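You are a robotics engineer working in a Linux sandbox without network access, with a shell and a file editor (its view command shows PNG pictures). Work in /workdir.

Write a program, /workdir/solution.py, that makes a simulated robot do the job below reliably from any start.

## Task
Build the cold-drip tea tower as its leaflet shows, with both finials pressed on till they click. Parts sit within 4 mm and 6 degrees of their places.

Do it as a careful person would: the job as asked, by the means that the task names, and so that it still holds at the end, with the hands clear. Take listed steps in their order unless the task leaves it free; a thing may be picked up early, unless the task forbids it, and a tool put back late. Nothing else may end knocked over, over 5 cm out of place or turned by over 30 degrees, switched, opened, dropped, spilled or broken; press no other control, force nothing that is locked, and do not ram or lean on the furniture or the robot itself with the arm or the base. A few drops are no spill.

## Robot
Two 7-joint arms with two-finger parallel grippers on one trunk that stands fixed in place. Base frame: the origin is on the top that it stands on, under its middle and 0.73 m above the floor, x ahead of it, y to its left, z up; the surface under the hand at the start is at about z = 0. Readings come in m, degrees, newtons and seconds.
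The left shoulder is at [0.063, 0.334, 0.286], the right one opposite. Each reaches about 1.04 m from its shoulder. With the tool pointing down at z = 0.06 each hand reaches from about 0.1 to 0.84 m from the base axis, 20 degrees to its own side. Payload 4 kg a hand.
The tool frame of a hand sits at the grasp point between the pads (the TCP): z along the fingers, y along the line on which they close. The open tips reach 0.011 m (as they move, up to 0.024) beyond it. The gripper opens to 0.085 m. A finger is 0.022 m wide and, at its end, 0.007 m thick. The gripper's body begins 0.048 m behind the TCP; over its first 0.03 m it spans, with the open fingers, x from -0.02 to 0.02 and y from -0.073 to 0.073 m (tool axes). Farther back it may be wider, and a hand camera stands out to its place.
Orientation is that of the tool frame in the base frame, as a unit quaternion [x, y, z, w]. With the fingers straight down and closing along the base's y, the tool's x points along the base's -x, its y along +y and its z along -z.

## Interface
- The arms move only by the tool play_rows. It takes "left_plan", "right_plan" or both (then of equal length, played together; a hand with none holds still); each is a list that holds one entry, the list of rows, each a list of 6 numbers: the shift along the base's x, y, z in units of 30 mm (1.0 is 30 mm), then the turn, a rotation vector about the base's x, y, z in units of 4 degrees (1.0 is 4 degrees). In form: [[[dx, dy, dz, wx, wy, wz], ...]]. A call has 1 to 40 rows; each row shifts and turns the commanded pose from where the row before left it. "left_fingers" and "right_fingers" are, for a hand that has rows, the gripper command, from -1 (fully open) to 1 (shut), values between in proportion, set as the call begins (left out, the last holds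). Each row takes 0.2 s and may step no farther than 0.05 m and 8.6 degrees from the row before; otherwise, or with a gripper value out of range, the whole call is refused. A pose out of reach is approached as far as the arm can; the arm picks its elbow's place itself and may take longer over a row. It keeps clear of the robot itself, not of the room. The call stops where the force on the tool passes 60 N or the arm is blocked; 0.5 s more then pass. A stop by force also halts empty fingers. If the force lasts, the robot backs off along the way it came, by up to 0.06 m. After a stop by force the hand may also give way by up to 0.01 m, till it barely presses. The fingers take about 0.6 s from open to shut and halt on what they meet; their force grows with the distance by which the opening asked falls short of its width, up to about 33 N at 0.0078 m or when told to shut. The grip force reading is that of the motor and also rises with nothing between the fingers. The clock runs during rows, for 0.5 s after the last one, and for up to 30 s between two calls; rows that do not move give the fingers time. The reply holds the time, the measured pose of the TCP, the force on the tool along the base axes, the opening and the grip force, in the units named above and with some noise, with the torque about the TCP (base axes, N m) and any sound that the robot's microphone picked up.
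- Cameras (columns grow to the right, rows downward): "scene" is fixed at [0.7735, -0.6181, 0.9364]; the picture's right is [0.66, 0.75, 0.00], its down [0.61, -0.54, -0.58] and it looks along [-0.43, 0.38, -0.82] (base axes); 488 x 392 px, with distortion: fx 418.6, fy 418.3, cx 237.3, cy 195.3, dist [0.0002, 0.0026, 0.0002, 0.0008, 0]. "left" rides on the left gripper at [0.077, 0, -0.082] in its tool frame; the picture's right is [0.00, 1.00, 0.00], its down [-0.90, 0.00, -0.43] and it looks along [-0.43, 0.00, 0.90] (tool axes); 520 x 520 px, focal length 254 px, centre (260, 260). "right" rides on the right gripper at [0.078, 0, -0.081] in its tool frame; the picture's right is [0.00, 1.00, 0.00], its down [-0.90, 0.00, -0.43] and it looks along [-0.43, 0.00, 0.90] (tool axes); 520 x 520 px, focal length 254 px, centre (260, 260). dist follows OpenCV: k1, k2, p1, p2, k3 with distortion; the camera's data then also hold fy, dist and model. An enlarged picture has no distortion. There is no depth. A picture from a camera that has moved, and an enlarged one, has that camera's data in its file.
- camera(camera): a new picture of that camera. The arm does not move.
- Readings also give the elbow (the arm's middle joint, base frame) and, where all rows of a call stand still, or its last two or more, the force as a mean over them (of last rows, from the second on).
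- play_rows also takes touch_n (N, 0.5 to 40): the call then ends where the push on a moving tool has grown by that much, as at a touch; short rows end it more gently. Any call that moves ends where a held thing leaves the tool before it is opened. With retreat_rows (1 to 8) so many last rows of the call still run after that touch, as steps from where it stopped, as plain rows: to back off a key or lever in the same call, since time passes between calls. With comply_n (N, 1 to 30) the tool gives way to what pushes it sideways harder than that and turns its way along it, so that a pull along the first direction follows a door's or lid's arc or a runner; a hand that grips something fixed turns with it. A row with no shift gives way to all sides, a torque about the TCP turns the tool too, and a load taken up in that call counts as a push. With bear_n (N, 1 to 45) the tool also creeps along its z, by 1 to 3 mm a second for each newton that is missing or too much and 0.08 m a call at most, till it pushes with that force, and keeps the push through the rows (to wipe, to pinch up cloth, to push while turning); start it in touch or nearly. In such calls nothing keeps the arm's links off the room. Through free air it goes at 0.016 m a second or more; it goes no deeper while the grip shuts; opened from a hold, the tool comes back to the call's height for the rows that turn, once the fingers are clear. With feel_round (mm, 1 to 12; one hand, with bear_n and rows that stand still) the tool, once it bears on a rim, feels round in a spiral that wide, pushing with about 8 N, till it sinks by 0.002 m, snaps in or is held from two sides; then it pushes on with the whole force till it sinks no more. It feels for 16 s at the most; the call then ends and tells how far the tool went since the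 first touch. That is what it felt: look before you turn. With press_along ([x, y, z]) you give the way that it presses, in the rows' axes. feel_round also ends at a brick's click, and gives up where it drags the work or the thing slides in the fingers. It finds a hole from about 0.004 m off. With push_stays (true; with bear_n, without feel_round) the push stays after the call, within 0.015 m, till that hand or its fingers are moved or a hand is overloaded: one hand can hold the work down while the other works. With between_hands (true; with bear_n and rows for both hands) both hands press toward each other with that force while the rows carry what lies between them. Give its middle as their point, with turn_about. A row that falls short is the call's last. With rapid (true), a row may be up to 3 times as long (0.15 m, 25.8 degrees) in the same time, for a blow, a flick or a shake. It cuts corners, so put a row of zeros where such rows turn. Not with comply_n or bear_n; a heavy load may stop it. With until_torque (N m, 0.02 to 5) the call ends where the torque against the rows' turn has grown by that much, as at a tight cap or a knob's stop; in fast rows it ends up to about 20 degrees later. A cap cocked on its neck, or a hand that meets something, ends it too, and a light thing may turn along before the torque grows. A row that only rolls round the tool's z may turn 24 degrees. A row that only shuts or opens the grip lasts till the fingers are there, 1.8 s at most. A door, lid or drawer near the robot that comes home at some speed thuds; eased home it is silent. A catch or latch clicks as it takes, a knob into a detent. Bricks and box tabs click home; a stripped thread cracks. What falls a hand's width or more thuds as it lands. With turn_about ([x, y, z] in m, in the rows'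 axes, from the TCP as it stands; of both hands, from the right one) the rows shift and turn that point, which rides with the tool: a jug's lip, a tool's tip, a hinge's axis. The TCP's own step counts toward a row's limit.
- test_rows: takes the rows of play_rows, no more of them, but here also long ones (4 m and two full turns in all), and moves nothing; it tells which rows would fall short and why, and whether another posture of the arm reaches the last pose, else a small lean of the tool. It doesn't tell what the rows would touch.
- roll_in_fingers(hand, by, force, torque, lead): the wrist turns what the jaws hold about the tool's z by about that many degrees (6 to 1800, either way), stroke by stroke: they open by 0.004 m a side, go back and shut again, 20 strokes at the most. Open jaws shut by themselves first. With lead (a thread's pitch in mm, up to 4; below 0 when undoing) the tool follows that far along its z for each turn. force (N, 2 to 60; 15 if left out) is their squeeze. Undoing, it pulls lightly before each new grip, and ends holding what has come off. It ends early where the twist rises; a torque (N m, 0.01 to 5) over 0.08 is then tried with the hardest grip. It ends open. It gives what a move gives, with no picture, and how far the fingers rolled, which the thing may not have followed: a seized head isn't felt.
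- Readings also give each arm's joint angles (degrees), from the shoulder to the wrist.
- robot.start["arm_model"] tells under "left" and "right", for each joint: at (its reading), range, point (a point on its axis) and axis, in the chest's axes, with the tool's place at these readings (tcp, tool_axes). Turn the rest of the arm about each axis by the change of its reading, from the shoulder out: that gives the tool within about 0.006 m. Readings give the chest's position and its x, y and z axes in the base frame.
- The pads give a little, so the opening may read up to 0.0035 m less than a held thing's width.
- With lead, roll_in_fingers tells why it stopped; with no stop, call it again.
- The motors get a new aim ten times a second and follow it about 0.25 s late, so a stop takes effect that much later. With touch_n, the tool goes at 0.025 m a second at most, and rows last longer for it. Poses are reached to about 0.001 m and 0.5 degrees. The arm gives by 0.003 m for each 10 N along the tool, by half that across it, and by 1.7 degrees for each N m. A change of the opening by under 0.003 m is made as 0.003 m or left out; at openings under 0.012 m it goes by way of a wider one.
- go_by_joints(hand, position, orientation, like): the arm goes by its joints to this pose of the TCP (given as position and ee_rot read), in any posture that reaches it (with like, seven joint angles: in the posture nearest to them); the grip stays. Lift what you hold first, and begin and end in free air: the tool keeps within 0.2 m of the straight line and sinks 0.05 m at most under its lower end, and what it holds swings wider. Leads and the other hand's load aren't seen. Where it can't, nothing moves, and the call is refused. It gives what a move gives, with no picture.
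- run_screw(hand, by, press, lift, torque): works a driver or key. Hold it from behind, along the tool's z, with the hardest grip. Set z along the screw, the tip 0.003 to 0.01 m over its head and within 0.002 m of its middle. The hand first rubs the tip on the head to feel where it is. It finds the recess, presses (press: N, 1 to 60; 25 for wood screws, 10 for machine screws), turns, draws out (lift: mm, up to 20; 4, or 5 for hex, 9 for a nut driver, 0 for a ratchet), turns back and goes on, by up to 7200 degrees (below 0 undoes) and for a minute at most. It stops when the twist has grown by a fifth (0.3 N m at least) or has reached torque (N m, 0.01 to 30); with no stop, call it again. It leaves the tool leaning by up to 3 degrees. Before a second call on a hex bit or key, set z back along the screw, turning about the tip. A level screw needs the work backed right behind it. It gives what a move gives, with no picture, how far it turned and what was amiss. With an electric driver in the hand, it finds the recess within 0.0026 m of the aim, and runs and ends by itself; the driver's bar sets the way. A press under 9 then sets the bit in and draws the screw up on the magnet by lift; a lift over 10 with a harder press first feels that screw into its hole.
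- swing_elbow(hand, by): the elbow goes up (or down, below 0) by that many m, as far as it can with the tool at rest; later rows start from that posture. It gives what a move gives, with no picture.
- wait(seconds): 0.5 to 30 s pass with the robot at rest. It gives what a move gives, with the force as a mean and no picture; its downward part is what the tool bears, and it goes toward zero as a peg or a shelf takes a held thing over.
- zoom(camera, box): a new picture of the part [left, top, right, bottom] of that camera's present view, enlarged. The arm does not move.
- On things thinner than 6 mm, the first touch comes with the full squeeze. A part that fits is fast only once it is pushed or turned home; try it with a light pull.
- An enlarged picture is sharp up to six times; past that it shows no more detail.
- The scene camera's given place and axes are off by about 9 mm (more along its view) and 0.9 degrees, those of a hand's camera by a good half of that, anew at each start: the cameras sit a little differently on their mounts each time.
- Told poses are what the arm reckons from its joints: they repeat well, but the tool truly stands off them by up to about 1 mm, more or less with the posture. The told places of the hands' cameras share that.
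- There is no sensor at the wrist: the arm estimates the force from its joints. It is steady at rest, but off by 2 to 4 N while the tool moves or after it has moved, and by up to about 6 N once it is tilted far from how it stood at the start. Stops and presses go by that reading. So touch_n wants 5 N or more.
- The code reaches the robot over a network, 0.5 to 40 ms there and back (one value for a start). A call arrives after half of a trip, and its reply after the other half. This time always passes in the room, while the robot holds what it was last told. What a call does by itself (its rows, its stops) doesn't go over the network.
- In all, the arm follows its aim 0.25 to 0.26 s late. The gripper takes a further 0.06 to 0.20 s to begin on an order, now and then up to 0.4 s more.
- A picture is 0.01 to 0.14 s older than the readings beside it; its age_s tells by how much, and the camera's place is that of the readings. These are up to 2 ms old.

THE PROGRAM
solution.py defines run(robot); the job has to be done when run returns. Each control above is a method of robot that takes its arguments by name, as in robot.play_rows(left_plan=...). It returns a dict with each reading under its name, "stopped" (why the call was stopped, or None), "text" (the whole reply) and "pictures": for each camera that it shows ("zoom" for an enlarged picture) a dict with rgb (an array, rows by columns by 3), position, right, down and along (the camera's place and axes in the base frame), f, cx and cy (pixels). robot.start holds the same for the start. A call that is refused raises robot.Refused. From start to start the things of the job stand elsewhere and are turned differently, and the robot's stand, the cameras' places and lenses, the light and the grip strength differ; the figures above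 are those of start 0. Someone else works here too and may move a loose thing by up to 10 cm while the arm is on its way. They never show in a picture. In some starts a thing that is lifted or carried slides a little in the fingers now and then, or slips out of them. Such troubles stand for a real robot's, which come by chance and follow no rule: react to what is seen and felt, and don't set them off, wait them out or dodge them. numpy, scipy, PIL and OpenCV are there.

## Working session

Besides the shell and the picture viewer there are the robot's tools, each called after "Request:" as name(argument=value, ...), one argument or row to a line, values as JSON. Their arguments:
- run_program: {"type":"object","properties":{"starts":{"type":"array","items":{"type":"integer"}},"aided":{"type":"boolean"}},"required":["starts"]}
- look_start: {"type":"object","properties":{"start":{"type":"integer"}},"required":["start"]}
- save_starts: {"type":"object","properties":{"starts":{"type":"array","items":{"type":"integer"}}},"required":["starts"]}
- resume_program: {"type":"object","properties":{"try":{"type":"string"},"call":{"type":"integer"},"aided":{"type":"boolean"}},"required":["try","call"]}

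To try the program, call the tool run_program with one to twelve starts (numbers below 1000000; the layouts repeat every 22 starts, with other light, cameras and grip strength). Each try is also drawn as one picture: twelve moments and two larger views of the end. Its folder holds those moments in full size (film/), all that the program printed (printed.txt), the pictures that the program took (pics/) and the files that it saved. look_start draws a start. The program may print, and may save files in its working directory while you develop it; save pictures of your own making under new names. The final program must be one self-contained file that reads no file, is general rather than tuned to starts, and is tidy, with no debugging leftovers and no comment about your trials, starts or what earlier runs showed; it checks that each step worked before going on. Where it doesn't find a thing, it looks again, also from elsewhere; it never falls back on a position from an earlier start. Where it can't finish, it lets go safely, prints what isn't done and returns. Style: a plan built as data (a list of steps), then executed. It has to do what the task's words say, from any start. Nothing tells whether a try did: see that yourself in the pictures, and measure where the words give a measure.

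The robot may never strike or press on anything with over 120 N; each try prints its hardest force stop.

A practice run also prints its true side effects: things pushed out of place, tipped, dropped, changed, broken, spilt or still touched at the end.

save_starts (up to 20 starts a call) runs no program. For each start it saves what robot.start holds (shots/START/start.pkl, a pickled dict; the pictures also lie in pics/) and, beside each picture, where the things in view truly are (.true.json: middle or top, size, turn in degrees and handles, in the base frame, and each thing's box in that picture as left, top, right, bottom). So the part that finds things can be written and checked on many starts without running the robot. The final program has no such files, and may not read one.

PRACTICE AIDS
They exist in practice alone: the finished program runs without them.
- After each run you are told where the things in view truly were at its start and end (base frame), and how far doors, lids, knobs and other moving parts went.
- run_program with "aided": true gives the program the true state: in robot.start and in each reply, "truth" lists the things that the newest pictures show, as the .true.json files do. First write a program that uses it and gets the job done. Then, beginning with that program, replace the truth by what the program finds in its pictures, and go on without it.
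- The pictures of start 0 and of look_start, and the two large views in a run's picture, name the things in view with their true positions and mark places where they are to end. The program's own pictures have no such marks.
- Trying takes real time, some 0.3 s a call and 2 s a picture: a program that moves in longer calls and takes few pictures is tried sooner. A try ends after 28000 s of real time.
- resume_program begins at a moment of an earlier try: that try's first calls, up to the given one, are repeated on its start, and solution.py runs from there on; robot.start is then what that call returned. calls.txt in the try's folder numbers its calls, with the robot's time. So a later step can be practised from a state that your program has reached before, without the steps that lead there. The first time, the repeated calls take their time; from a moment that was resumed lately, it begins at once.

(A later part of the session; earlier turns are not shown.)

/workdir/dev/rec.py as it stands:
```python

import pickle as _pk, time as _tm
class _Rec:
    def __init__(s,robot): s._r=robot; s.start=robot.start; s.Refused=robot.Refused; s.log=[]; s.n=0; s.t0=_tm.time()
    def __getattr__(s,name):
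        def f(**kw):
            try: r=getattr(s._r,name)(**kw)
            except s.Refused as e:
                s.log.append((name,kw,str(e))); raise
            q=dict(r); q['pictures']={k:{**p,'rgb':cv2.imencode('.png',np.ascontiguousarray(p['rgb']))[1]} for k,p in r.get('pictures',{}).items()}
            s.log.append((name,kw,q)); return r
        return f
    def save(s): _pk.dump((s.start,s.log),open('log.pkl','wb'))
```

```bash
cd /workdir; ls; wc -l dev/src/*; cat dev/mk.sh; cat dev/src/10_head.py dev/src/20_parts.py
```

```text
dev
pics
runs
shots
solution.py
start0
  140 dev/src/10_head.py
  154 dev/src/20_parts.py
  234 dev/src/30_arm.py
  255 dev/src/40_bench.py
  271 dev/src/50_view.py
  140 dev/src/55_find.py
   73 dev/src/60_rig.py
  452 dev/src/70_job.py
 1719 total
#!/bin/bash
cd /workdir; cat dev/src/[1-7]*.py > solution.py; [ "$1" = final ] || cat dev/rec.py dev/tail.py >> solution.py; python -c "import ast;ast.parse(open('solution.py').read())"; wc -l solution.py
"""Build the cold-drip tea tower with two arms and their hand cameras.

The job is the list PLAN, which follows the leaflet. Every part is found in the
hand cameras' pictures, picked by whichever hand suits it, measured in the
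fingers, lowered onto its seat by feel and then checked by eye.

Lengths are in millimetres and angles in degrees. A frame is a 4 x 4 matrix in the
base frame. A hand pose is [x, y, z, heading, tilt]: the fingers close along a level
line, the hand's camera lies towards the heading, and a positive tilt leans the
wrist that way.
"""
import contextlib
import itertools
from dataclasses import dataclass, field

import cv2
import numpy as np
from scipy.ndimage import gaussian_filter1d, maximum_filter1d
from scipy.spatial.transform import Rotation
from scipy.stats import qmc


class Setback(Exception):
    """A move or a check did not go as it should."""


class NoPath(Setback):
    """A pose cannot be reached without coming too near to something."""


class Missing(Setback):
    """A thing is not where it was last seen."""

    def __init__(self, thing):
        super().__init__(f"the {thing.kind.name} is not where it was")
        self.thing = thing


# ---------------------------------------------------------------- geometry

UP = np.array([0.0, 0.0, 1.0])


def wrap(angle):
    return (angle + 180) % 360 - 180


def level(heading):
    """The level unit vectors with these headings."""
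    a = np.radians(heading)
    return np.stack([np.cos(a), np.sin(a), np.zeros_like(a)], -1)


def heading_of(vector):
    return np.degrees(np.arctan2(vector[..., 1], vector[..., 0]))


def unit(vector):
    return vector / np.maximum(np.linalg.norm(vector, axis=-1, keepdims=True), 1e-9)


def frame_at(origin, heading=0.0, lean=0.0):
    """A frame whose x axis has this heading and whose z axis leans towards it."""
    frame = np.eye(4)
    frame[:3, :3] = Rotation.from_euler("ZY", [heading, lean], degrees=True).as_matrix()
    frame[:3, 3] = origin
    return frame


def placed(frame, points):
    return np.asarray(points, float) @ frame[:3, :3].T + frame[:3, 3]


def within(frame, points):
    return (points - frame[:3, 3]) @ frame[:3, :3]


def nudged(frame, change):
    """The frame after a shift along its own axes and a turn about them."""
    step = np.eye(4)
    step[:3, :3] = Rotation.from_rotvec(change[3:], degrees=True).as_matrix()
    step[:3, 3] = change[:3]
    return frame @ step


def blended(a, b, share):
    """The frame that lies this share of the way from a to b."""
    step = np.linalg.inv(a) @ b
    return nudged(a, share * np.append(step[:3, 3], Rotation.from_matrix(step[:3, :3]).as_rotvec(degrees=True)))


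def angle_between(a, b):
    return np.degrees(np.arccos(np.clip(np.dot(a, b), -1, 1)))


def circle(radius, z, x=0.0, count=24):
    return level(np.arange(count) * 360 / count) * radius + [x, 0, z]


@dataclass
class Block:
    """A box, or a cylinder along z, about the origin of its frame."""
    frame: np.ndarray
    half: tuple
    round: bool = False

    def distance(self, points):
        """How far each point is from the block; negative inside."""
        local = within(self.frame, points)
        x, y, z = np.moveaxis(np.abs(local) - self.half, -1, 0)
        if self.round:
            side = np.hypot(local[..., 0], local[..., 1]) - self.half[0]
        else:
            side = np.hypot(np.maximum(x, 0), np.maximum(y, 0)) + np.minimum(np.maximum(x, y), 0)
        return np.hypot(np.maximum(side, 0), np.maximum(z, 0)) + np.minimum(np.maximum(side, z), 0)

    def hides(self, eye, points, margin=0.0):
        """Whether the block, grown by a margin, stands between the eye and each point."""
        start, half = within(self.frame, eye), np.add(self.half, margin)
        ray = within(self.frame, points) - start + 1e-9
        enter, leave = (-np.sign(ray) * half - start) / ray, (np.sign(ray) * half - start) / ray
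        enter, leave = enter.max(-1), leave.min(-1)
        if self.round:
            flat = (ray[..., :2] ** 2).sum(-1)
            nearest = -ray[..., :2] @ start[:2] / flat
            chord = np.sqrt(np.maximum(nearest ** 2 + (half[0] ** 2 - start[:2] @ start[:2]) / flat, 0))
            enter, leave = np.maximum(enter, nearest - chord), np.minimum(leave, nearest + chord)
        return np.maximum(enter, 0) < np.minimum(leave, 1)


def box(frame, middle, half):
    return Block(frame @ frame_at(middle), half)


def rod(a, b, radius):
    """The block of a round rod from a to b."""
    a, b = np.array(a, float), np.array(b, float)
    frame = frame_at((a + b) / 2, heading_of(b - a), angle_between(unit(b - a), UP))
    return Block(frame, (radius, radius, np.linalg.norm(b - a) / 2), True)


# ---------------------------------------------------------------- the parts and the plan

@dataclass(frozen=True)
class Kind:
    """The shape of a part about its foot, and how it is gripped and seated."""
    name: str
    tint: str                 # the look of its material
    profile: tuple = ()       # outline of a round part from the foot up: (radius, z)
    slab: tuple = ()          # half length, half width and height of a flat part
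    rings: tuple = ()         # the circles that show on it: (radius, z) or (radius, z, x)
    pegs: tuple = ()          # upright pegs: (radius, z of the top, x)
    width: float = 0          # between the fingers
    grip_low: float = 0       # the lowest z that the fingers may reach
    grip_lying: float = 0     # the z at which it is gripped when it lies on its side
    plunge: float = 0         # how far it sinks after it has met its seat
    stances: tuple = ((0, 0),)    # how it may rest, the usual way first: (lean, z of the foot)

    @property
    def height(self):
        return max([tier[1] for tier in self.profile + self.pegs + self.rings] + list(self.slab[2:]))

    @property
    def radius(self):
        return np.hypot(*self.slab[:2]) if self.slab else max(r for r, _ in self.profile)


PEG_X = 60
BASE = Kind("base", "slate", slab=(99.9, 59.9, 21), pegs=((4.2, 39, -PEG_X), (4.2, 39, PEG_X)),
            rings=((32.3, 22, 0), (3.5, 40, -PEG_X), (3.5, 40, PEG_X)))
FLASK = Kind("flask", "glass", ((29, 0), (29, 50), (20.5, 67), (23.1, 80)),
             rings=((29, 0), (27, 3), (23.1, 80), (21, 80)),
             width=58, grip_low=32, grip_lying=35, plunge=6, stances=((0, 0), (90, 29)))
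WALNUT = Kind("walnut column", "walnut", ((10, 0), (10, 95), (4.5, 95), (4.5, 120), (3.4, 121)),
              rings=((10, 0), (10, 95), (3.4, 121)),
              width=20, grip_low=66, grip_lying=78, plunge=18, stances=((0, 6), (90, 10)))
SHELF = Kind("shelf", "walnut", slab=(78, 28, 10), rings=((20.4, 10), (6.5, 10, -PEG_X), (6.5, 10, PEG_X)),
             width=56, grip_low=-4, plunge=26, stances=((0, 16), (0, 0)))
BREW = Kind("brew glass", "glass", ((18, 0), (18, 14), (25, 14), (25, 64)),
            rings=((18, 14), (25, 14), (25, 64), (22, 64), (22, 18), (6, 18), (2, 18)),
            width=50, grip_low=32, grip_lying=45, plunge=14, stances=((0, 0), (90, 25)))
BASKET = Kind("leaf basket", "leaves", ((21, 0), (21, 38), (26, 38), (26, 47)),
              rings=((21, 0), (26, 38), (26, 47), (18.3, 47)), width=52, grip_low=37, plunge=38)
BRASS = Kind("brass column", "brass", ((8, 0), (8, 85), (4.5, 85), (4.5, 105), (3.4, 106)),
             rings=((8, 0), (8, 85), (3.4, 106)),
             width=16, grip_low=56, grip_lying=68, plunge=16, stances=((0, 6), (90, 8)))
FINIAL = Kind("finial", "brass", ((9.5, 0), (9.5, 14), (11, 19), (9, 24.5), (3.8, 28), (0, 28)),
              rings=((9.5, 0), (9.5, 14)),
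              width=22, grip_low=11, grip_lying=19, plunge=11, stances=((85.5, 9.5), (0, 0)))
WATER = Kind("water glass", "glass", ((18, 0), (18, 14), (29, 14), (29, 88)),
             rings=((18, 14), (29, 14), (29, 88), (26, 88), (9.5, 32), (7.5, 32)),
             width=58, grip_low=55, grip_lying=60, plunge=14, stances=((0, 0), (90, 29)))
LID = Kind("lid", "walnut", ((25, 0), (25, 6), (29, 6), (29, 18)), rings=((29, 6), (29, 18), (5.5, 18)),
           width=58, grip_low=7, plunge=6)
NEEDLE = Kind("drip needle", "slate", ((2.5, 0), (2.5, 86), (9, 86), (9, 102)), rings=((9, 86), (9, 102)),
              width=18, grip_low=87, grip_lying=94, plunge=82, stances=((0, 20), (86, 2.5)))
RACK = Kind("column rack", "beech", slab=(102.5, 60, 22))
REST = Kind("shelf rest", "beech", slab=(55, 45, 6))
LEAFLET = Kind("leaflet", "paper", slab=(153, 210, 1), stances=((-60, 133),))


@dataclass(frozen=True)
class Step:
    """Seat a part on another one, at x along the base and with its foot at z, or press it home there."""
    panel: int                # the leaflet's panel
    action: str
    kind: Kind
    on: Kind
    x: float
    z: float

    def __str__(self):
        side = "" if self.x == 0 else " (first)" if self.x < 0 else " (second)"
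        return f"panel {self.panel}: {self.action} the {self.kind.name}{side}"


PLAN = [
    Step(2, "seat", FLASK, BASE, 0, 16),
    Step(2, "seat", WALNUT, BASE, -PEG_X, 22),
    Step(2, "seat", WALNUT, BASE, PEG_X, 22),
    Step(3, "seat", SHELF, WALNUT, 0, 117),
    Step(4, "seat", BREW, SHELF, 0, 113),
    Step(4, "seat", BASKET, BREW, 0, 139),
    Step(5, "seat", BRASS, WALNUT, -PEG_X, 127),
    Step(5, "seat", BRASS, WALNUT, PEG_X, 127),
    Step(6, "seat", SHELF, BRASS, 0, 212),
    Step(6, "seat", FINIAL, BRASS, -PEG_X, 224),
    Step(6, "press", FINIAL, BRASS, -PEG_X, 222),
    Step(6, "seat", FINIAL, BRASS, PEG_X, 224),
    Step(6, "press", FINIAL, BRASS, PEG_X, 222),
    Step(7, "seat", WATER, SHELF, 0, 208),
    Step(8, "seat", LID, WATER, 0, 290),
    Step(8, "seat", NEEDLE, LID, 0, 226),
]


@dataclass(eq=False)
class Thing:
    kind: Kind
    frame: np.ndarray

    @property
    def foot(self):
        return self.frame[:3, 3]

    @property
    def axis(self):
        return self.frame[:3, 2]

    @property
    def middle(self):
        return self.foot + self.axis * self.kind.height / 2

    @property
    def upright(self):
        return self.axis[2] > 0.9

    @property
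    def heading(self):
        return heading_of(self.frame[:3, 1]) - 90

    @property
    def points(self):
        return placed(self.frame, surface_points(self.kind))

    def copy(self):
        return Thing(self.kind, self.frame.copy())

    def blocks(self, fit=max):
        """Blocks that hold the thing, or with fit=min, blocks that lie inside it."""
        kind, blocks = self.kind, []
        if kind.slab:
            length, width, height = kind.slab
            blocks.append(Block(self.frame @ frame_at([0, 0, height / 2]), (length, width, height / 2)))
        tiers = [(fit(r0, r1), z0, z1, 0) for (r0, z0), (r1, z1) in itertools.pairwise(kind.profile) if z1 > z0]
        for radius, low, high, x in tiers + [(r, 0, top, x) for r, top, x in kind.pegs]:
            middle = self.frame @ frame_at([x, 0, (low + high) / 2])
            blocks.append(Block(middle, (radius, radius, (high - low) / 2), True))
        return blocks


def surface_points(kind):
    """Points spread over the outside of a part, in its own frame."""
    if kind.slab:
        length, width, height = kind.slab
        return np.array(list(itertools.product(np.linspace(-length, length, 9), (-width, 0, width), (0, height))))
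    return np.vstack([circle(r0 + (r1 - r0) * t, z0 + (z1 - z0) * t, count=8)
                      for (r0, z0), (r1, z1) in itertools.pairwise(kind.profile)
                      for t in np.linspace(0, 1, 2 + int((z1 - z0) // 25))])


def solid_blocks(things):
    """Blocks for as much of these things as one cannot see through."""
    return [block for thing in things if thing.kind.tint != "glass" for block in thing.blocks()]
```

```bash
cd /workdir; cat dev/src/30_arm.py dev/src/40_bench.py
```

```text
# ---------------------------------------------------------------- arms: reach and clearance

FULL_OPENING = 85
MAST = [rod([0, 0, 0], [0, 0, 60], 52), box(np.eye(4), [0, 0, 75], (48, 32, 25)),
        box(np.eye(4), [-25, 0, 108], (100, 30, 22)), rod([0, 0, 100], [-230, 0, 1000], 26)]
# The edges of an open finger's pad that the hand's camera sees, in the tool frame.
PAD_LINES = (((11, 49.05, -25), (11, 49.05, 5)), ((11, 43.9, -25), (11, 43.9, 5)), ((-11, 42.5, -24), (-11, 42.5, 4)),
             ((11, 44.5, -26.4), (11, 49, -26.4)), ((-6, 42.5, 11), (6, 42.5, 11)), ((9.5, 44, 9.7), (9.5, 48.5, 9.7)))
JOINT_LIMITS = np.array([[-165, 165], [-35, 100], [12, 141], [-150, 150], [12, 114], [-160, 160]])


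def finger_tip(opening):
    """How far the finger tips reach beyond the grasp point."""
    return np.sqrt(57.15 ** 2 - (36.8 - (FULL_OPENING - opening) / 2) ** 2) - 32.7


def hand_spheres(opening):
    """The hand as spheres (x, y, z, radius) in the tool frame."""
    tip, pad = finger_tip(opening), opening / 2
    finger = [(x, pad + 3, tip - 3, 3) for x in (-8, 0, 8)]
    finger += [(x, pad + 7, tip - back, 7) for x in (-5, 5) for back in (14, 24, 34)]
    finger += [(x, y, z, 13) for x in (-7, 7) for y, z in
               ((pad + 9, tip - 49), (pad + 20, tip - 56), (pad / 2 + 38, -68), (56, -86), (26, -63), (8, -61))]
    finger += [(62, 27, -152, 27)]
    body = [(0, 0, z, 44) for z in range(-122, -320, -38)]
    body += [(0, 0, -92, 26), (-38, 0, -96, 20), (-38, 0, -116, 20), (85, 0, -100, 25), (55, 0, -118, 12)]
    return np.array(body + finger + [(x, -y, z, r) for x, y, z, r in finger], float)


def finger_blocks(tool, opening):
    """The fingers and the palm, as they stand in the way of the hand's camera."""
    tip, pad = finger_tip(opening), opening / 2
    blocks = [box(tool, [0, 0, -100], (38, 50, 37))]
    for side in (-1, 1):
        root, knuckle = np.array([0, side * 12.7, -84]), np.array([0, side * (pad + 7), tip - 51])
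        link = rod(root, knuckle, 6.5)
        blocks += [box(tool, [0, side * (pad + 3.7), tip - 19], (11, 3.7, 19)),
                   box(tool, [0, side * (pad + 10), tip - 34], (13.5, 7, 25)),
                   box(tool, [0, side * (pad + 30), tip - 72], (15, 23, 30)),
                   Block(tool @ link.frame, (6.5, 20, link.half[2] + 6))]
    return blocks


def tool_axes(poses):
    """The tool's axes, as columns, at these hand poses."""
    ahead, tilt = level(poses[..., 3]), np.radians(poses[..., 4:5])
    x = ahead * np.cos(tilt) - UP * np.sin(tilt)
    z = -ahead * np.sin(tilt) - UP * np.cos(tilt)
    return np.stack([x, np.cross(z, x), z], -1)


def tool_frame(pose):
    frame = np.eye(4)
    frame[:3, :3], frame[:3, 3] = tool_axes(pose), pose[:3]
    return frame


def pose_of(frame):
    heading, along = heading_of(frame[:3, 1]) + 90, frame[:3, 2]
    return np.array([*frame[:3, 3], heading, np.degrees(np.arctan2(-along @ level(heading), -along[2]))])


def pose_with(point_in_tool, point, heading, tilt):
    """The hand pose that brings a point of the tool frame to a point of the room."""
    pose = np.array([0, 0, 0, heading, tilt], float)
    pose[:3] = point - tool_axes(pose) @ point_in_tool
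    return pose


def shifted(poses, shift):
    return poses + np.append(shift, [0, 0])


def raised(poses, height):
    return shifted(poses, UP * height)


class Arm:
    """One arm: its geometry, where it stands and what it holds."""

    def __init__(self, name, start):
        self.name = name
        model = start["arm_model"][name]
        points = 1000 * (np.array(model["point"] + [model["tcp"]]) + start["chest position"])
        self.start_points, self.start_axes, self.start_joints = points, np.array(model["axis"]), model["at"]
        self.start_turn = np.transpose(model["tool_axes"])
        self.shoulder = np.array([points[0, 0], points[0, 1], points[1, 2]])
        self.upper, self.fore, self.hand = np.linalg.norm(points[[3, 5, 7]] - points[[1, 3, 5]], axis=1)
        self.sense = -np.sign(model["axis"][0][2])    # the right arm is the left one's mirror image
        self.mount = np.eye(4)                        # how the camera truly sits, against what is told
        self.held = None
        self.grip = None                              # the held part's frame in the tool frame
        self.source = None                            # the tool's frame when it gripped that part
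        self.barred = []                              # poses to which no path was found
        self.read(start)
        self.aim = self.frame                         # where the tool was last told to go
        self.camera = np.linalg.inv(self.frame) @ View(start["pictures"][name], self).told
        self.focal = start["pictures"][name]["f"]

    def read(self, reply):
        self.frame = np.eye(4)
        self.frame[:3, :3] = Rotation.from_quat(reply[self.name + "_ee_rot"]).as_matrix()
        self.frame[:3, 3] = 1000 * np.array(reply[self.name + "_position"])
        self.opening = 1000 * reply[self.name + "_opening"]
        self.force = np.array(reply[self.name + "_wrist_force"])
        self.joints = np.array(reply[self.name + "_joint angles"], float)
        if self.held:
            self.held.frame = self.frame @ self.grip

    def take(self, thing):
        """Let a part ride with the tool, midway between the pads; they also square up all but a finial."""
        grip = np.linalg.inv(self.frame) @ thing.frame
        if thing.kind is not FINIAL:
            y, z = np.array([0, np.copysign(1, grip[1, 1]), 0]), unit(grip[:3, 2] * [1, 0, 1])
            grip[:3, :3] = np.column_stack([np.cross(y, z), y, z])
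        grip[1, 3] = -grip[1, 2] * thing.kind.grip_lying
        self.held, self.grip, self.source = thing, grip, self.frame
        thing.frame = self.frame @ grip

    @property
    def pose(self):
        return pose_of(self.frame)

    def posture(self, poses):
        """Joint angles (the third is left out: it is zero), elbow and wrist, elbow up."""
        axes = tool_axes(poses)
        wrist = poses[..., :3] - self.hand * axes[..., 2]
        reach = wrist - self.shoulder
        bearing, out = heading_of(reach), np.hypot(reach[..., 0], reach[..., 1])
        cosine = (out ** 2 + reach[..., 2] ** 2 - self.upper ** 2 - self.fore ** 2) / (2 * self.upper * self.fore)
        bend = np.arccos(np.clip(cosine, -1, 1))
        lift = np.arctan2(out, reach[..., 2]) - np.arctan2(self.fore * np.sin(bend),
                                                           self.upper + self.fore * np.cos(bend))
        ahead = level(bearing)
        elbow = self.shoulder + self.upper * (ahead * np.sin(lift)[..., None] + UP * np.cos(lift)[..., None])
        along, side = unit(wrist - elbow), np.cross(UP, ahead)
        turn = np.stack([np.cross(side, along), side, along], -2) @ axes
        angles = np.degrees([lift, bend, np.arctan2(turn[..., 1, 2], turn[..., 0, 2]),
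                             np.arccos(np.clip(turn[..., 2, 2], -1, 1)),
                             np.arctan2(-turn[..., 2, 1], turn[..., 2, 0])])
        return np.stack([-bearing, *angles], -1), elbow, wrist

    def joint_angles(self, pose):
        angles = self.posture(pose)[0]
        return np.insert(angles * [self.sense, 1, 1, self.sense, 1, self.sense], 2, 0)

    def joint_room(self, poses):
        """How far the tightest joint stays from its limit."""
        angles = self.posture(poses)[0]
        return np.minimum(angles - JOINT_LIMITS[:, 0], JOINT_LIMITS[:, 1] - angles).min(-1)

    def chain(self, joints):
        """At these joint angles: a point on each joint's axis and the grasp point, the axes, and the tool's axes."""
        points, axes, turn = self.start_points.copy(), self.start_axes.copy(), self.start_turn
        for i, angle in enumerate(np.radians(joints - self.start_joints)):
            swing = cv2.Rodrigues(axes[i] * angle)[0]
            points[i + 1:] = points[i] + (points[i + 1:] - points[i]) @ swing.T
            axes[i + 1:], turn = axes[i + 1:] @ swing.T, swing @ turn
        return points, axes, turn

    def follow(self, poses):
        """The elbow's places along these poses, which the arm takes with the least joint motion; None at a limit."""
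        joints, elbows = self.joints.copy(), []
        for pose in poses:
            points, axes, turn = self.chain(joints)
            jacobian = np.vstack([np.cross(axes, points[7] - points[:7]).T / 1000, axes.T])
            wanted = np.append((pose[:3] - points[7]) / 1000, cv2.Rodrigues(tool_axes(pose) @ turn.T)[0])
            joints += np.degrees(jacobian.T @ np.linalg.solve(jacobian @ jacobian.T + 1e-5 * np.eye(6), wanted))
            if (np.abs(joints[::2]) > np.maximum(np.abs(self.joints[::2]), 170)).any():
                return None
            elbows.append(points[3])
        return np.array(elbows)

    def unfolding(self):
        """The hand's poses and the elbow's places while the joints go to the elbow-up posture of the present pose."""
        chains = [self.chain(joints) for joints in np.linspace(self.joints, self.joint_angles(self.pose), 9)]
        return (np.array([pose_of(np.column_stack([turn, points[7]])) for points, _, turn in chains]),
                np.array([points[3] for points, _, _ in chains]))

    def clearance(self, poses, opening, blocks, elbow=None, loaded=False):
        """The least gap between the blocks and the arm, loaded with what it holds or bare, per pose."""
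        spheres = hand_spheres(opening)
        if loaded and self.held:
            load = placed(self.grip, surface_points(self.held.kind))
            spheres = np.vstack([spheres, np.column_stack([load, np.zeros(len(load))])])
        _, elbow_up, wrist = self.posture(poses)
        elbow = elbow_up if elbow is None else elbow
        links = [wrist + (elbow - wrist) * t for t in np.linspace(0, 1, 6)]
        links += [elbow + (self.shoulder - elbow) * t for t in (0.15, 0.3, 0.45)]
        points = np.concatenate([poses[:, None, :3] + spheres[:, :3] @ tool_axes(poses).transpose(0, 2, 1),
                                 np.stack(links, 1)], 1)
        radii = np.append(spheres[:, 3], np.full(len(links), 52))
        gap = np.full(len(poses), 60.0)
        for block in blocks:
            near = block.distance(poses[:, :3]) < 900 if max(block.half) > 110 else \
                block.distance(points[:, ::4]).min(1) < 130
            if near.any():
                gap[near] = np.minimum(gap[near], (block.distance(points[near]) - radii).min(1))
        return gap

    def pedestal(self):
        x, y, z = self.shoulder
        return [rod([x, y, 0], [x, y, z + 50], 58), rod([x, y, z - 110], [x, y, z + 65], 85)]

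    def blocks(self, pose):
        """This arm at a pose, as an obstacle for the other one."""
        _, elbow, wrist = self.posture(pose)
        frame = tool_frame(pose)
        return [rod(self.shoulder, elbow + 60 * unit(elbow - self.shoulder), 90),
                rod(elbow, wrist + 50 * unit(wrist - elbow), 90),
                rod(placed(frame, [25, 0, 50]), placed(frame, [25, 0, -350]), 115)]

    def polar(self, pose):
        """A pose as distance and bearing from the shoulder, z, heading against the bearing, and tilt."""
        out = pose[:2] - self.shoulder[:2]
        return np.array([np.hypot(*out), heading_of(out), pose[2], wrap(pose[3] - heading_of(out)), pose[4]])

    def from_polar(self, polar):
        polar = np.asarray(polar, float)
        place = self.shoulder[:2] + polar[..., :1] * level(polar[..., 1])[..., :2]
        return np.concatenate([place, polar[..., 2:3], polar[..., 1:2] + polar[..., 3:4], polar[..., 4:]], -1)

    def sweep(self, corners, stride=36, turn=7.5):
        """Poses, a row apart, along arcs about the shoulder through these polar corners."""
        poses = [self.from_polar(corners[:1])]
        for a, b in itertools.pairwise(corners):
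            d = b - a
            length = np.linalg.norm([d[0], np.radians(d[1]) * max(a[0], b[0]), d[2]])
            rows = int(np.ceil(max(length / stride, np.hypot(d[1] + d[3], d[4]) / turn, abs(d[1]) / turn)))
            if length > 0.01 or rows > 0:
                poses.append(self.from_polar(a + d * np.arange(1, rows + 1)[:, None] / max(rows, 1)))
        return np.vstack(poses)


# ---------------------------------------------------------------- the bench and what stands on it

TABLE_DEPTH = 800
LOOSE_HEIGHT = 130                # nothing loose stands taller than this


def carpet(height):
    """A block over the whole table."""
    return Block(frame_at([0, 0, height - 500]), (3000, 3000, 500))


@dataclass
class Bench:
    """What is known of the table and of the things on it."""
    arms: list
    edge: np.ndarray = None       # on the table's front edge, x along it, y away from the wall
    leaflet: Thing = None
    base: Thing = None
    holders: list = field(default_factory=list)
    loose: list = field(default_factory=list)
    built: dict = field(default_factory=dict)

    def fixtures(self):
        """The blocks of what stands fast on the table."""
        blocks = MAST + [block for arm in self.arms for block in arm.pedestal()]
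        if self.leaflet:
            length, width, _ = LEAFLET.slab
            blocks.append(box(self.leaflet.frame, [0, 0, -14], (length + 6, width + 8, 20)))
            blocks.append(box(frame_at(self.leaflet.foot, self.leaflet.heading), [90, 0, -10], (35, width, 130)))
        return blocks

    def bounds(self):
        """The blocks of the wall and of the stretch of the table that holds other people's things."""
        if self.edge is None:
            return []
        return [box(self.edge, [0, -TABLE_DEPTH - 215, 500], (2000, 200, 1000)),
                box(self.edge, [-1000, -430, 40], (840, 250, 40))]

    def on_table(self, points, margin=0):
        """Whether each point is over the stretch of the table that belongs to the job."""
        along, out, _ = np.moveaxis(within(self.edge, points), -1, 0)
        return (np.abs(along - 340) < 480 - margin) & (np.abs(out + TABLE_DEPTH / 2) < TABLE_DEPTH / 2 - margin)

    def tower(self):
        return [self.base, *self.built.values()]

    def things(self):
        return [thing for thing in [*self.tower(), *self.holders, *self.loose] if thing]

    def other(self, arm):
        return next(a for a in self.arms if a is not arm)

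    def park_pose(self, arm):
        """Where an idle arm waits: the left one beside the table, the right one over the leaflet."""
        along = 0 if self.edge is None else heading_of(self.edge[:3, 0])
        return arm.from_polar([380, along + (65 if arm.name == "left" else 14), 430, 0, 0])

    def obstacles(self, arm, without=None, parked=True):
        """All that an arm has to keep clear of, but for the table top."""
        other = self.other(arm)
        return (self.fixtures() + self.bounds() + other.blocks(self.park_pose(other) if parked else other.pose)
                + [block for thing in self.things() if thing is not without for block in thing.blocks()])

    def supports(self, step):
        """The parts that take the part of a step, by the x of their places."""
        if step.on is BASE:
            return {0: self.base}
        return {done.x: thing for done, thing in self.built.items() if done.kind is step.on and step.x in (0, done.x)}

    def seat(self, step):
        """Where the part of a step has to go, as the parts under it stand."""
        supports = self.supports(step)
        feet = np.array([thing.foot + self.base.frame[:3, 0] * (step.x - x) for x, thing in supports.items()])
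        heading = self.base.heading
        if len(supports) == 2:
            heading = heading_of(supports[PEG_X].foot - supports[-PEG_X].foot)
        return frame_at([*feet.mean(0)[:2], self.base.foot[2] + step.z], heading)


# ---------------------------------------------------------------- choosing grasps and paths

TILTS = (0, -15, 15, -30, 30, -42)


def ready_opening(kind):
    """How far the fingers open to reach round a part and to let go of it."""
    return min(FULL_OPENING, kind.width + 18)


def lift_height(thing):
    """How far over its grasp the hand is clear of a part, and the part of its holder."""
    if not thing.upright:
        return 50
    return max(thing.kind.height - thing.kind.grip_low + 22, 60)


def resting(thing):
    """The frame in which a part that is let go comes to rest: the nearest of its stances."""
    lean, z = min(thing.kind.stances, key=lambda stance: abs(stance[0] - angle_between(thing.axis, UP))
                  + abs(stance[1] - thing.foot[2]))
    return frame_at([*thing.foot[:2], z], heading_of(thing.axis) if lean else thing.heading, lean)


def grasps(thing, any_way=False):
    """The hand poses that take hold of a part; with any_way, also those that only serve to shift it."""
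    kind, tip = thing.kind, finger_tip(thing.kind.width)
    headings = thing.heading + np.arange(0, 360, 180)
    if not kind.slab and (thing.upright or any_way and kind is FINIAL):
        headings = np.arange(0, 360, 15)
    poses = []
    for heading, tilt in itertools.product(headings, TILTS + (45, -56, 56) * any_way):
        aside = np.clip(tilt / 7.5, -4, 4)
        cosine, side_drop = np.cos(np.radians(tilt)), (11 - abs(aside)) * abs(np.sin(np.radians(tilt)))
        if thing.upright:
            depth = 6
            point = thing.foot + UP * (kind.grip_low + depth * cosine + side_drop)
        else:
            point = thing.foot + thing.axis * kind.grip_lying
            depth = min((point[2] - 2 - side_drop) / cosine, 15)
        poses.append(pose_with([aside, 0, tip - depth], point, heading, tilt))
    return np.array(poses)


def upright_tilt(grip):
    """The hand's tilt at which a part, held so, stands upright."""
    return np.degrees(np.arctan2(-grip[0, 2], -grip[2, 2]))


def placements(kind, grip, seat):
    """The hand poses that put a part, held so, upright on a seat."""
    headings = heading_of(seat[:3, 0]) + np.arange(0, 360, 180 if kind.slab else 15)
    return np.array([pose_with(grip[:3, 3], seat[:3, 3], heading, upright_tilt(grip)) for heading in headings])


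def awkwardness(arm, poses, opening, rise, blocks):
    """A cost for working at each pose and up to a height over it; infinite where that can't be done."""
    column = np.stack([raised(poses, height) for height in np.linspace(0, rise, 4)], 1)
    room = arm.joint_room(column).min(1)
    for barred in arm.barred:
        room[(np.abs(np.column_stack([(poses - barred)[:, :2], wrap(poses - barred)[:, 3:]])) < (25, 25, 20, 8)).all(1)] = 0
    cost = np.full(len(poses), np.inf)
    able = np.flatnonzero(room > 0)
    if len(able):
        gap = arm.clearance(column[able].reshape(-1, 5), opening, blocks).reshape(len(able), -1).min(1)
        gap = np.minimum(gap, arm.clearance(poses[able], opening, [carpet(0)]) + 8)
        _, lift, *_, twist = arm.posture(poses[able])[0].T
        cost[able] = np.where(gap < 2.5, np.inf, 20 / np.clip(gap, 2.5, 30) + 8 / (np.minimum(room[able], 30) + 2)
                              + (twist / 130) ** 2 + (np.minimum(lift - 10, 0) / 20) ** 2)
    return cost


def placement_costs(bench, arm, thing, grip, seat):
    poses = placements(thing.kind, grip, seat)
    if abs(poses[0, 4]) > 92:
        return poses, np.full(len(poses), np.inf)
    rise = max(thing.kind.plunge + 35, lift_height(Thing(thing.kind, seat)) - 10)
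    costs = awkwardness(arm, poses, ready_opening(thing.kind), rise, bench.obstacles(arm, thing))
    return poses, costs + (poses[:, 4] / 60) ** 2


def holds(bench, thing, any_way=False):
    """The holds (cost, arm, grasp) that can be taken on a part, the best first."""
    found, poses = [], grasps(thing, any_way)
    for arm in bench.arms:
        costs = awkwardness(arm, poses, ready_opening(thing.kind), lift_height(thing), bench.obstacles(arm, thing))
        costs += (poses[:, 4] / (20 if thing.upright or any_way else 200)) ** 2
        found += [(cost, arm, pose) for cost, pose in zip(costs, poses) if np.isfinite(cost)]
    return sorted(found, key=lambda hold: hold[0])


def best_way(bench, things, seat):
    """The best way (cost, thing, arm, grasp) to take one of these parts and put it on a seat, or None."""
    found, onward = [], {}
    for thing in things:
        for cost, arm, pose in holds(bench, thing):
            grip = np.linalg.inv(tool_frame(pose)) @ thing.frame
            key = thing, arm, round(upright_tilt(grip))
            if key not in onward:
                onward[key] = placement_costs(bench, arm, thing, grip, seat)[1].min()
            if np.isfinite(onward[key]):
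                found.append((cost + onward[key], thing, arm, pose))
    return min(found, key=lambda way: way[0], default=None)


def free_spots(bench, arm, thing, grasp):
    """Hand poses that put a part, taken by this grasp, down on a free piece of the table; the roomiest first."""
    spots = GRID[::8, ::8][bench.on_table(GRID[::8, ::8], 60)]
    blocks = bench.obstacles(arm, thing)
    room = np.min([block.distance(spots + UP * 40) for block in blocks], axis=0) - thing.kind.radius
    worth = np.minimum(room, 110) - 0.15 * np.linalg.norm(spots - thing.foot, axis=1)
    hold = np.linalg.inv(frame_at(thing.middle * [1, 1, 0], grasp[3])) @ tool_frame(grasp)
    for spot in spots[[i for i in np.argsort(-worth)[:60] if room[i] > 15]]:
        poses = np.array([pose_of(frame_at(spot, heading) @ hold) for heading in range(0, 360, 30)])
        costs = awkwardness(arm, poses, ready_opening(thing.kind), lift_height(thing), blocks)
        yield from poses[[i for i in np.argsort(costs)[:4] if costs[i] < 4]]


def vantage(bench, arm, point, turn, tilt, distance, clear_of):
    """A pose, over a height and as near as can be to the wished one, from which the camera sees a point."""
    wishes = np.array(list(itertools.product(range(-100, 101, 25), range(-30, 31, 15), (0, 50, 100))))
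    bearing = heading_of(point - arm.shoulder)
    poses = np.array([pose_with([60, 0, distance + back - 82], point, bearing + a, b) for a, b, back in wishes])
    costs = awkwardness(arm, poses, arm.opening, 0, bench.obstacles(arm) + [carpet(clear_of)])
    costs += (((wishes - [turn, tilt, 0]) / [25, 15, 60]) ** 2).sum(1) + np.where(poses[:, 0] > -20, 0, np.inf)
    if np.isinf(costs.min()):
        raise NoPath(f"the {arm.name} hand cannot look there")
    return poses[costs.argmin()]


def route(arm, goal, opening, blocks):
    """Poses, a row apart, that lead the arm and its load clear of the blocks to a goal."""
    start, end = arm.polar(arm.pose), arm.polar(goal)
    blocks = blocks + [carpet(0)]
    ends = np.array([arm.pose, goal])
    elbows = np.array([arm.chain(arm.joints)[0][3], arm.posture(goal)[1]])
    gaps, rooms = arm.clearance(ends, opening, blocks, elbows, True), arm.joint_room(ends)

    def over(corner, z):
        """The corner, raised towards z as far as the arm can follow."""
        for height in np.arange(max(z, corner[2]), corner[2], -20):
            if arm.joint_room(arm.from_polar([*corner[:2], height, *corner[3:]])) > 0:
                return np.array([*corner[:2], height, *corner[3:]])
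        return corner

    def candidates():
        cruise = min(start[2], end[2])
        if np.linalg.norm(goal[:2] - arm.pose[:2]) > 70:
            cruise = max(cruise, LOOSE_HEIGHT + 40 + (arm.held.kind.grip_low if arm.held else 0))
        else:
            yield [start, end]
        for z in range(int(cruise), 520, 40):
            yield [start, over(start, z), over(end, z), end]
        chance = np.random.default_rng(0)
        for _ in range(400):
            z = chance.uniform(250, 520)
            vias = [(start + (end - start) * t) * [0, 1, 0, 1, chance.uniform()]
                    + [chance.uniform(250, 600), chance.normal(0, 12), z, chance.normal(0, 30), 0]
                    for t in sorted(chance.uniform(0, 1, chance.integers(1, 3)))]
            yield [start, over(start, z * chance.uniform(0.3, 1)), *vias, over(end, z * chance.uniform(0.3, 1)), end]

    for wanted in (30, 14):
        for corners in candidates():
            fine = arm.sweep(corners, 14, 4)
            if arm.joint_room(fine).min() < min(0, rooms.min() - 1):
                continue
            away = np.linalg.norm(fine[:, None, :3] - ends[:, :3], axis=2)
            needed = np.minimum((gaps - 1.5 + 0.12 * np.maximum(away - 50, 0)).min(1), wanted)
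            if (arm.clearance(fine[::3], opening, blocks, None, True) < needed[::3]).any():
                continue
            elbows = arm.follow(fine)
            if elbows is not None and (arm.clearance(fine, opening, blocks, elbows, True) >= needed).all():
                legs = [arm.sweep([a, b]) for a, b in itertools.pairwise(corners) if np.abs(a - b).max() > 0.01]
                return np.vstack(legs or [goal[None]])
    raise NoPath(f"no clear path for the {arm.name} hand")
```

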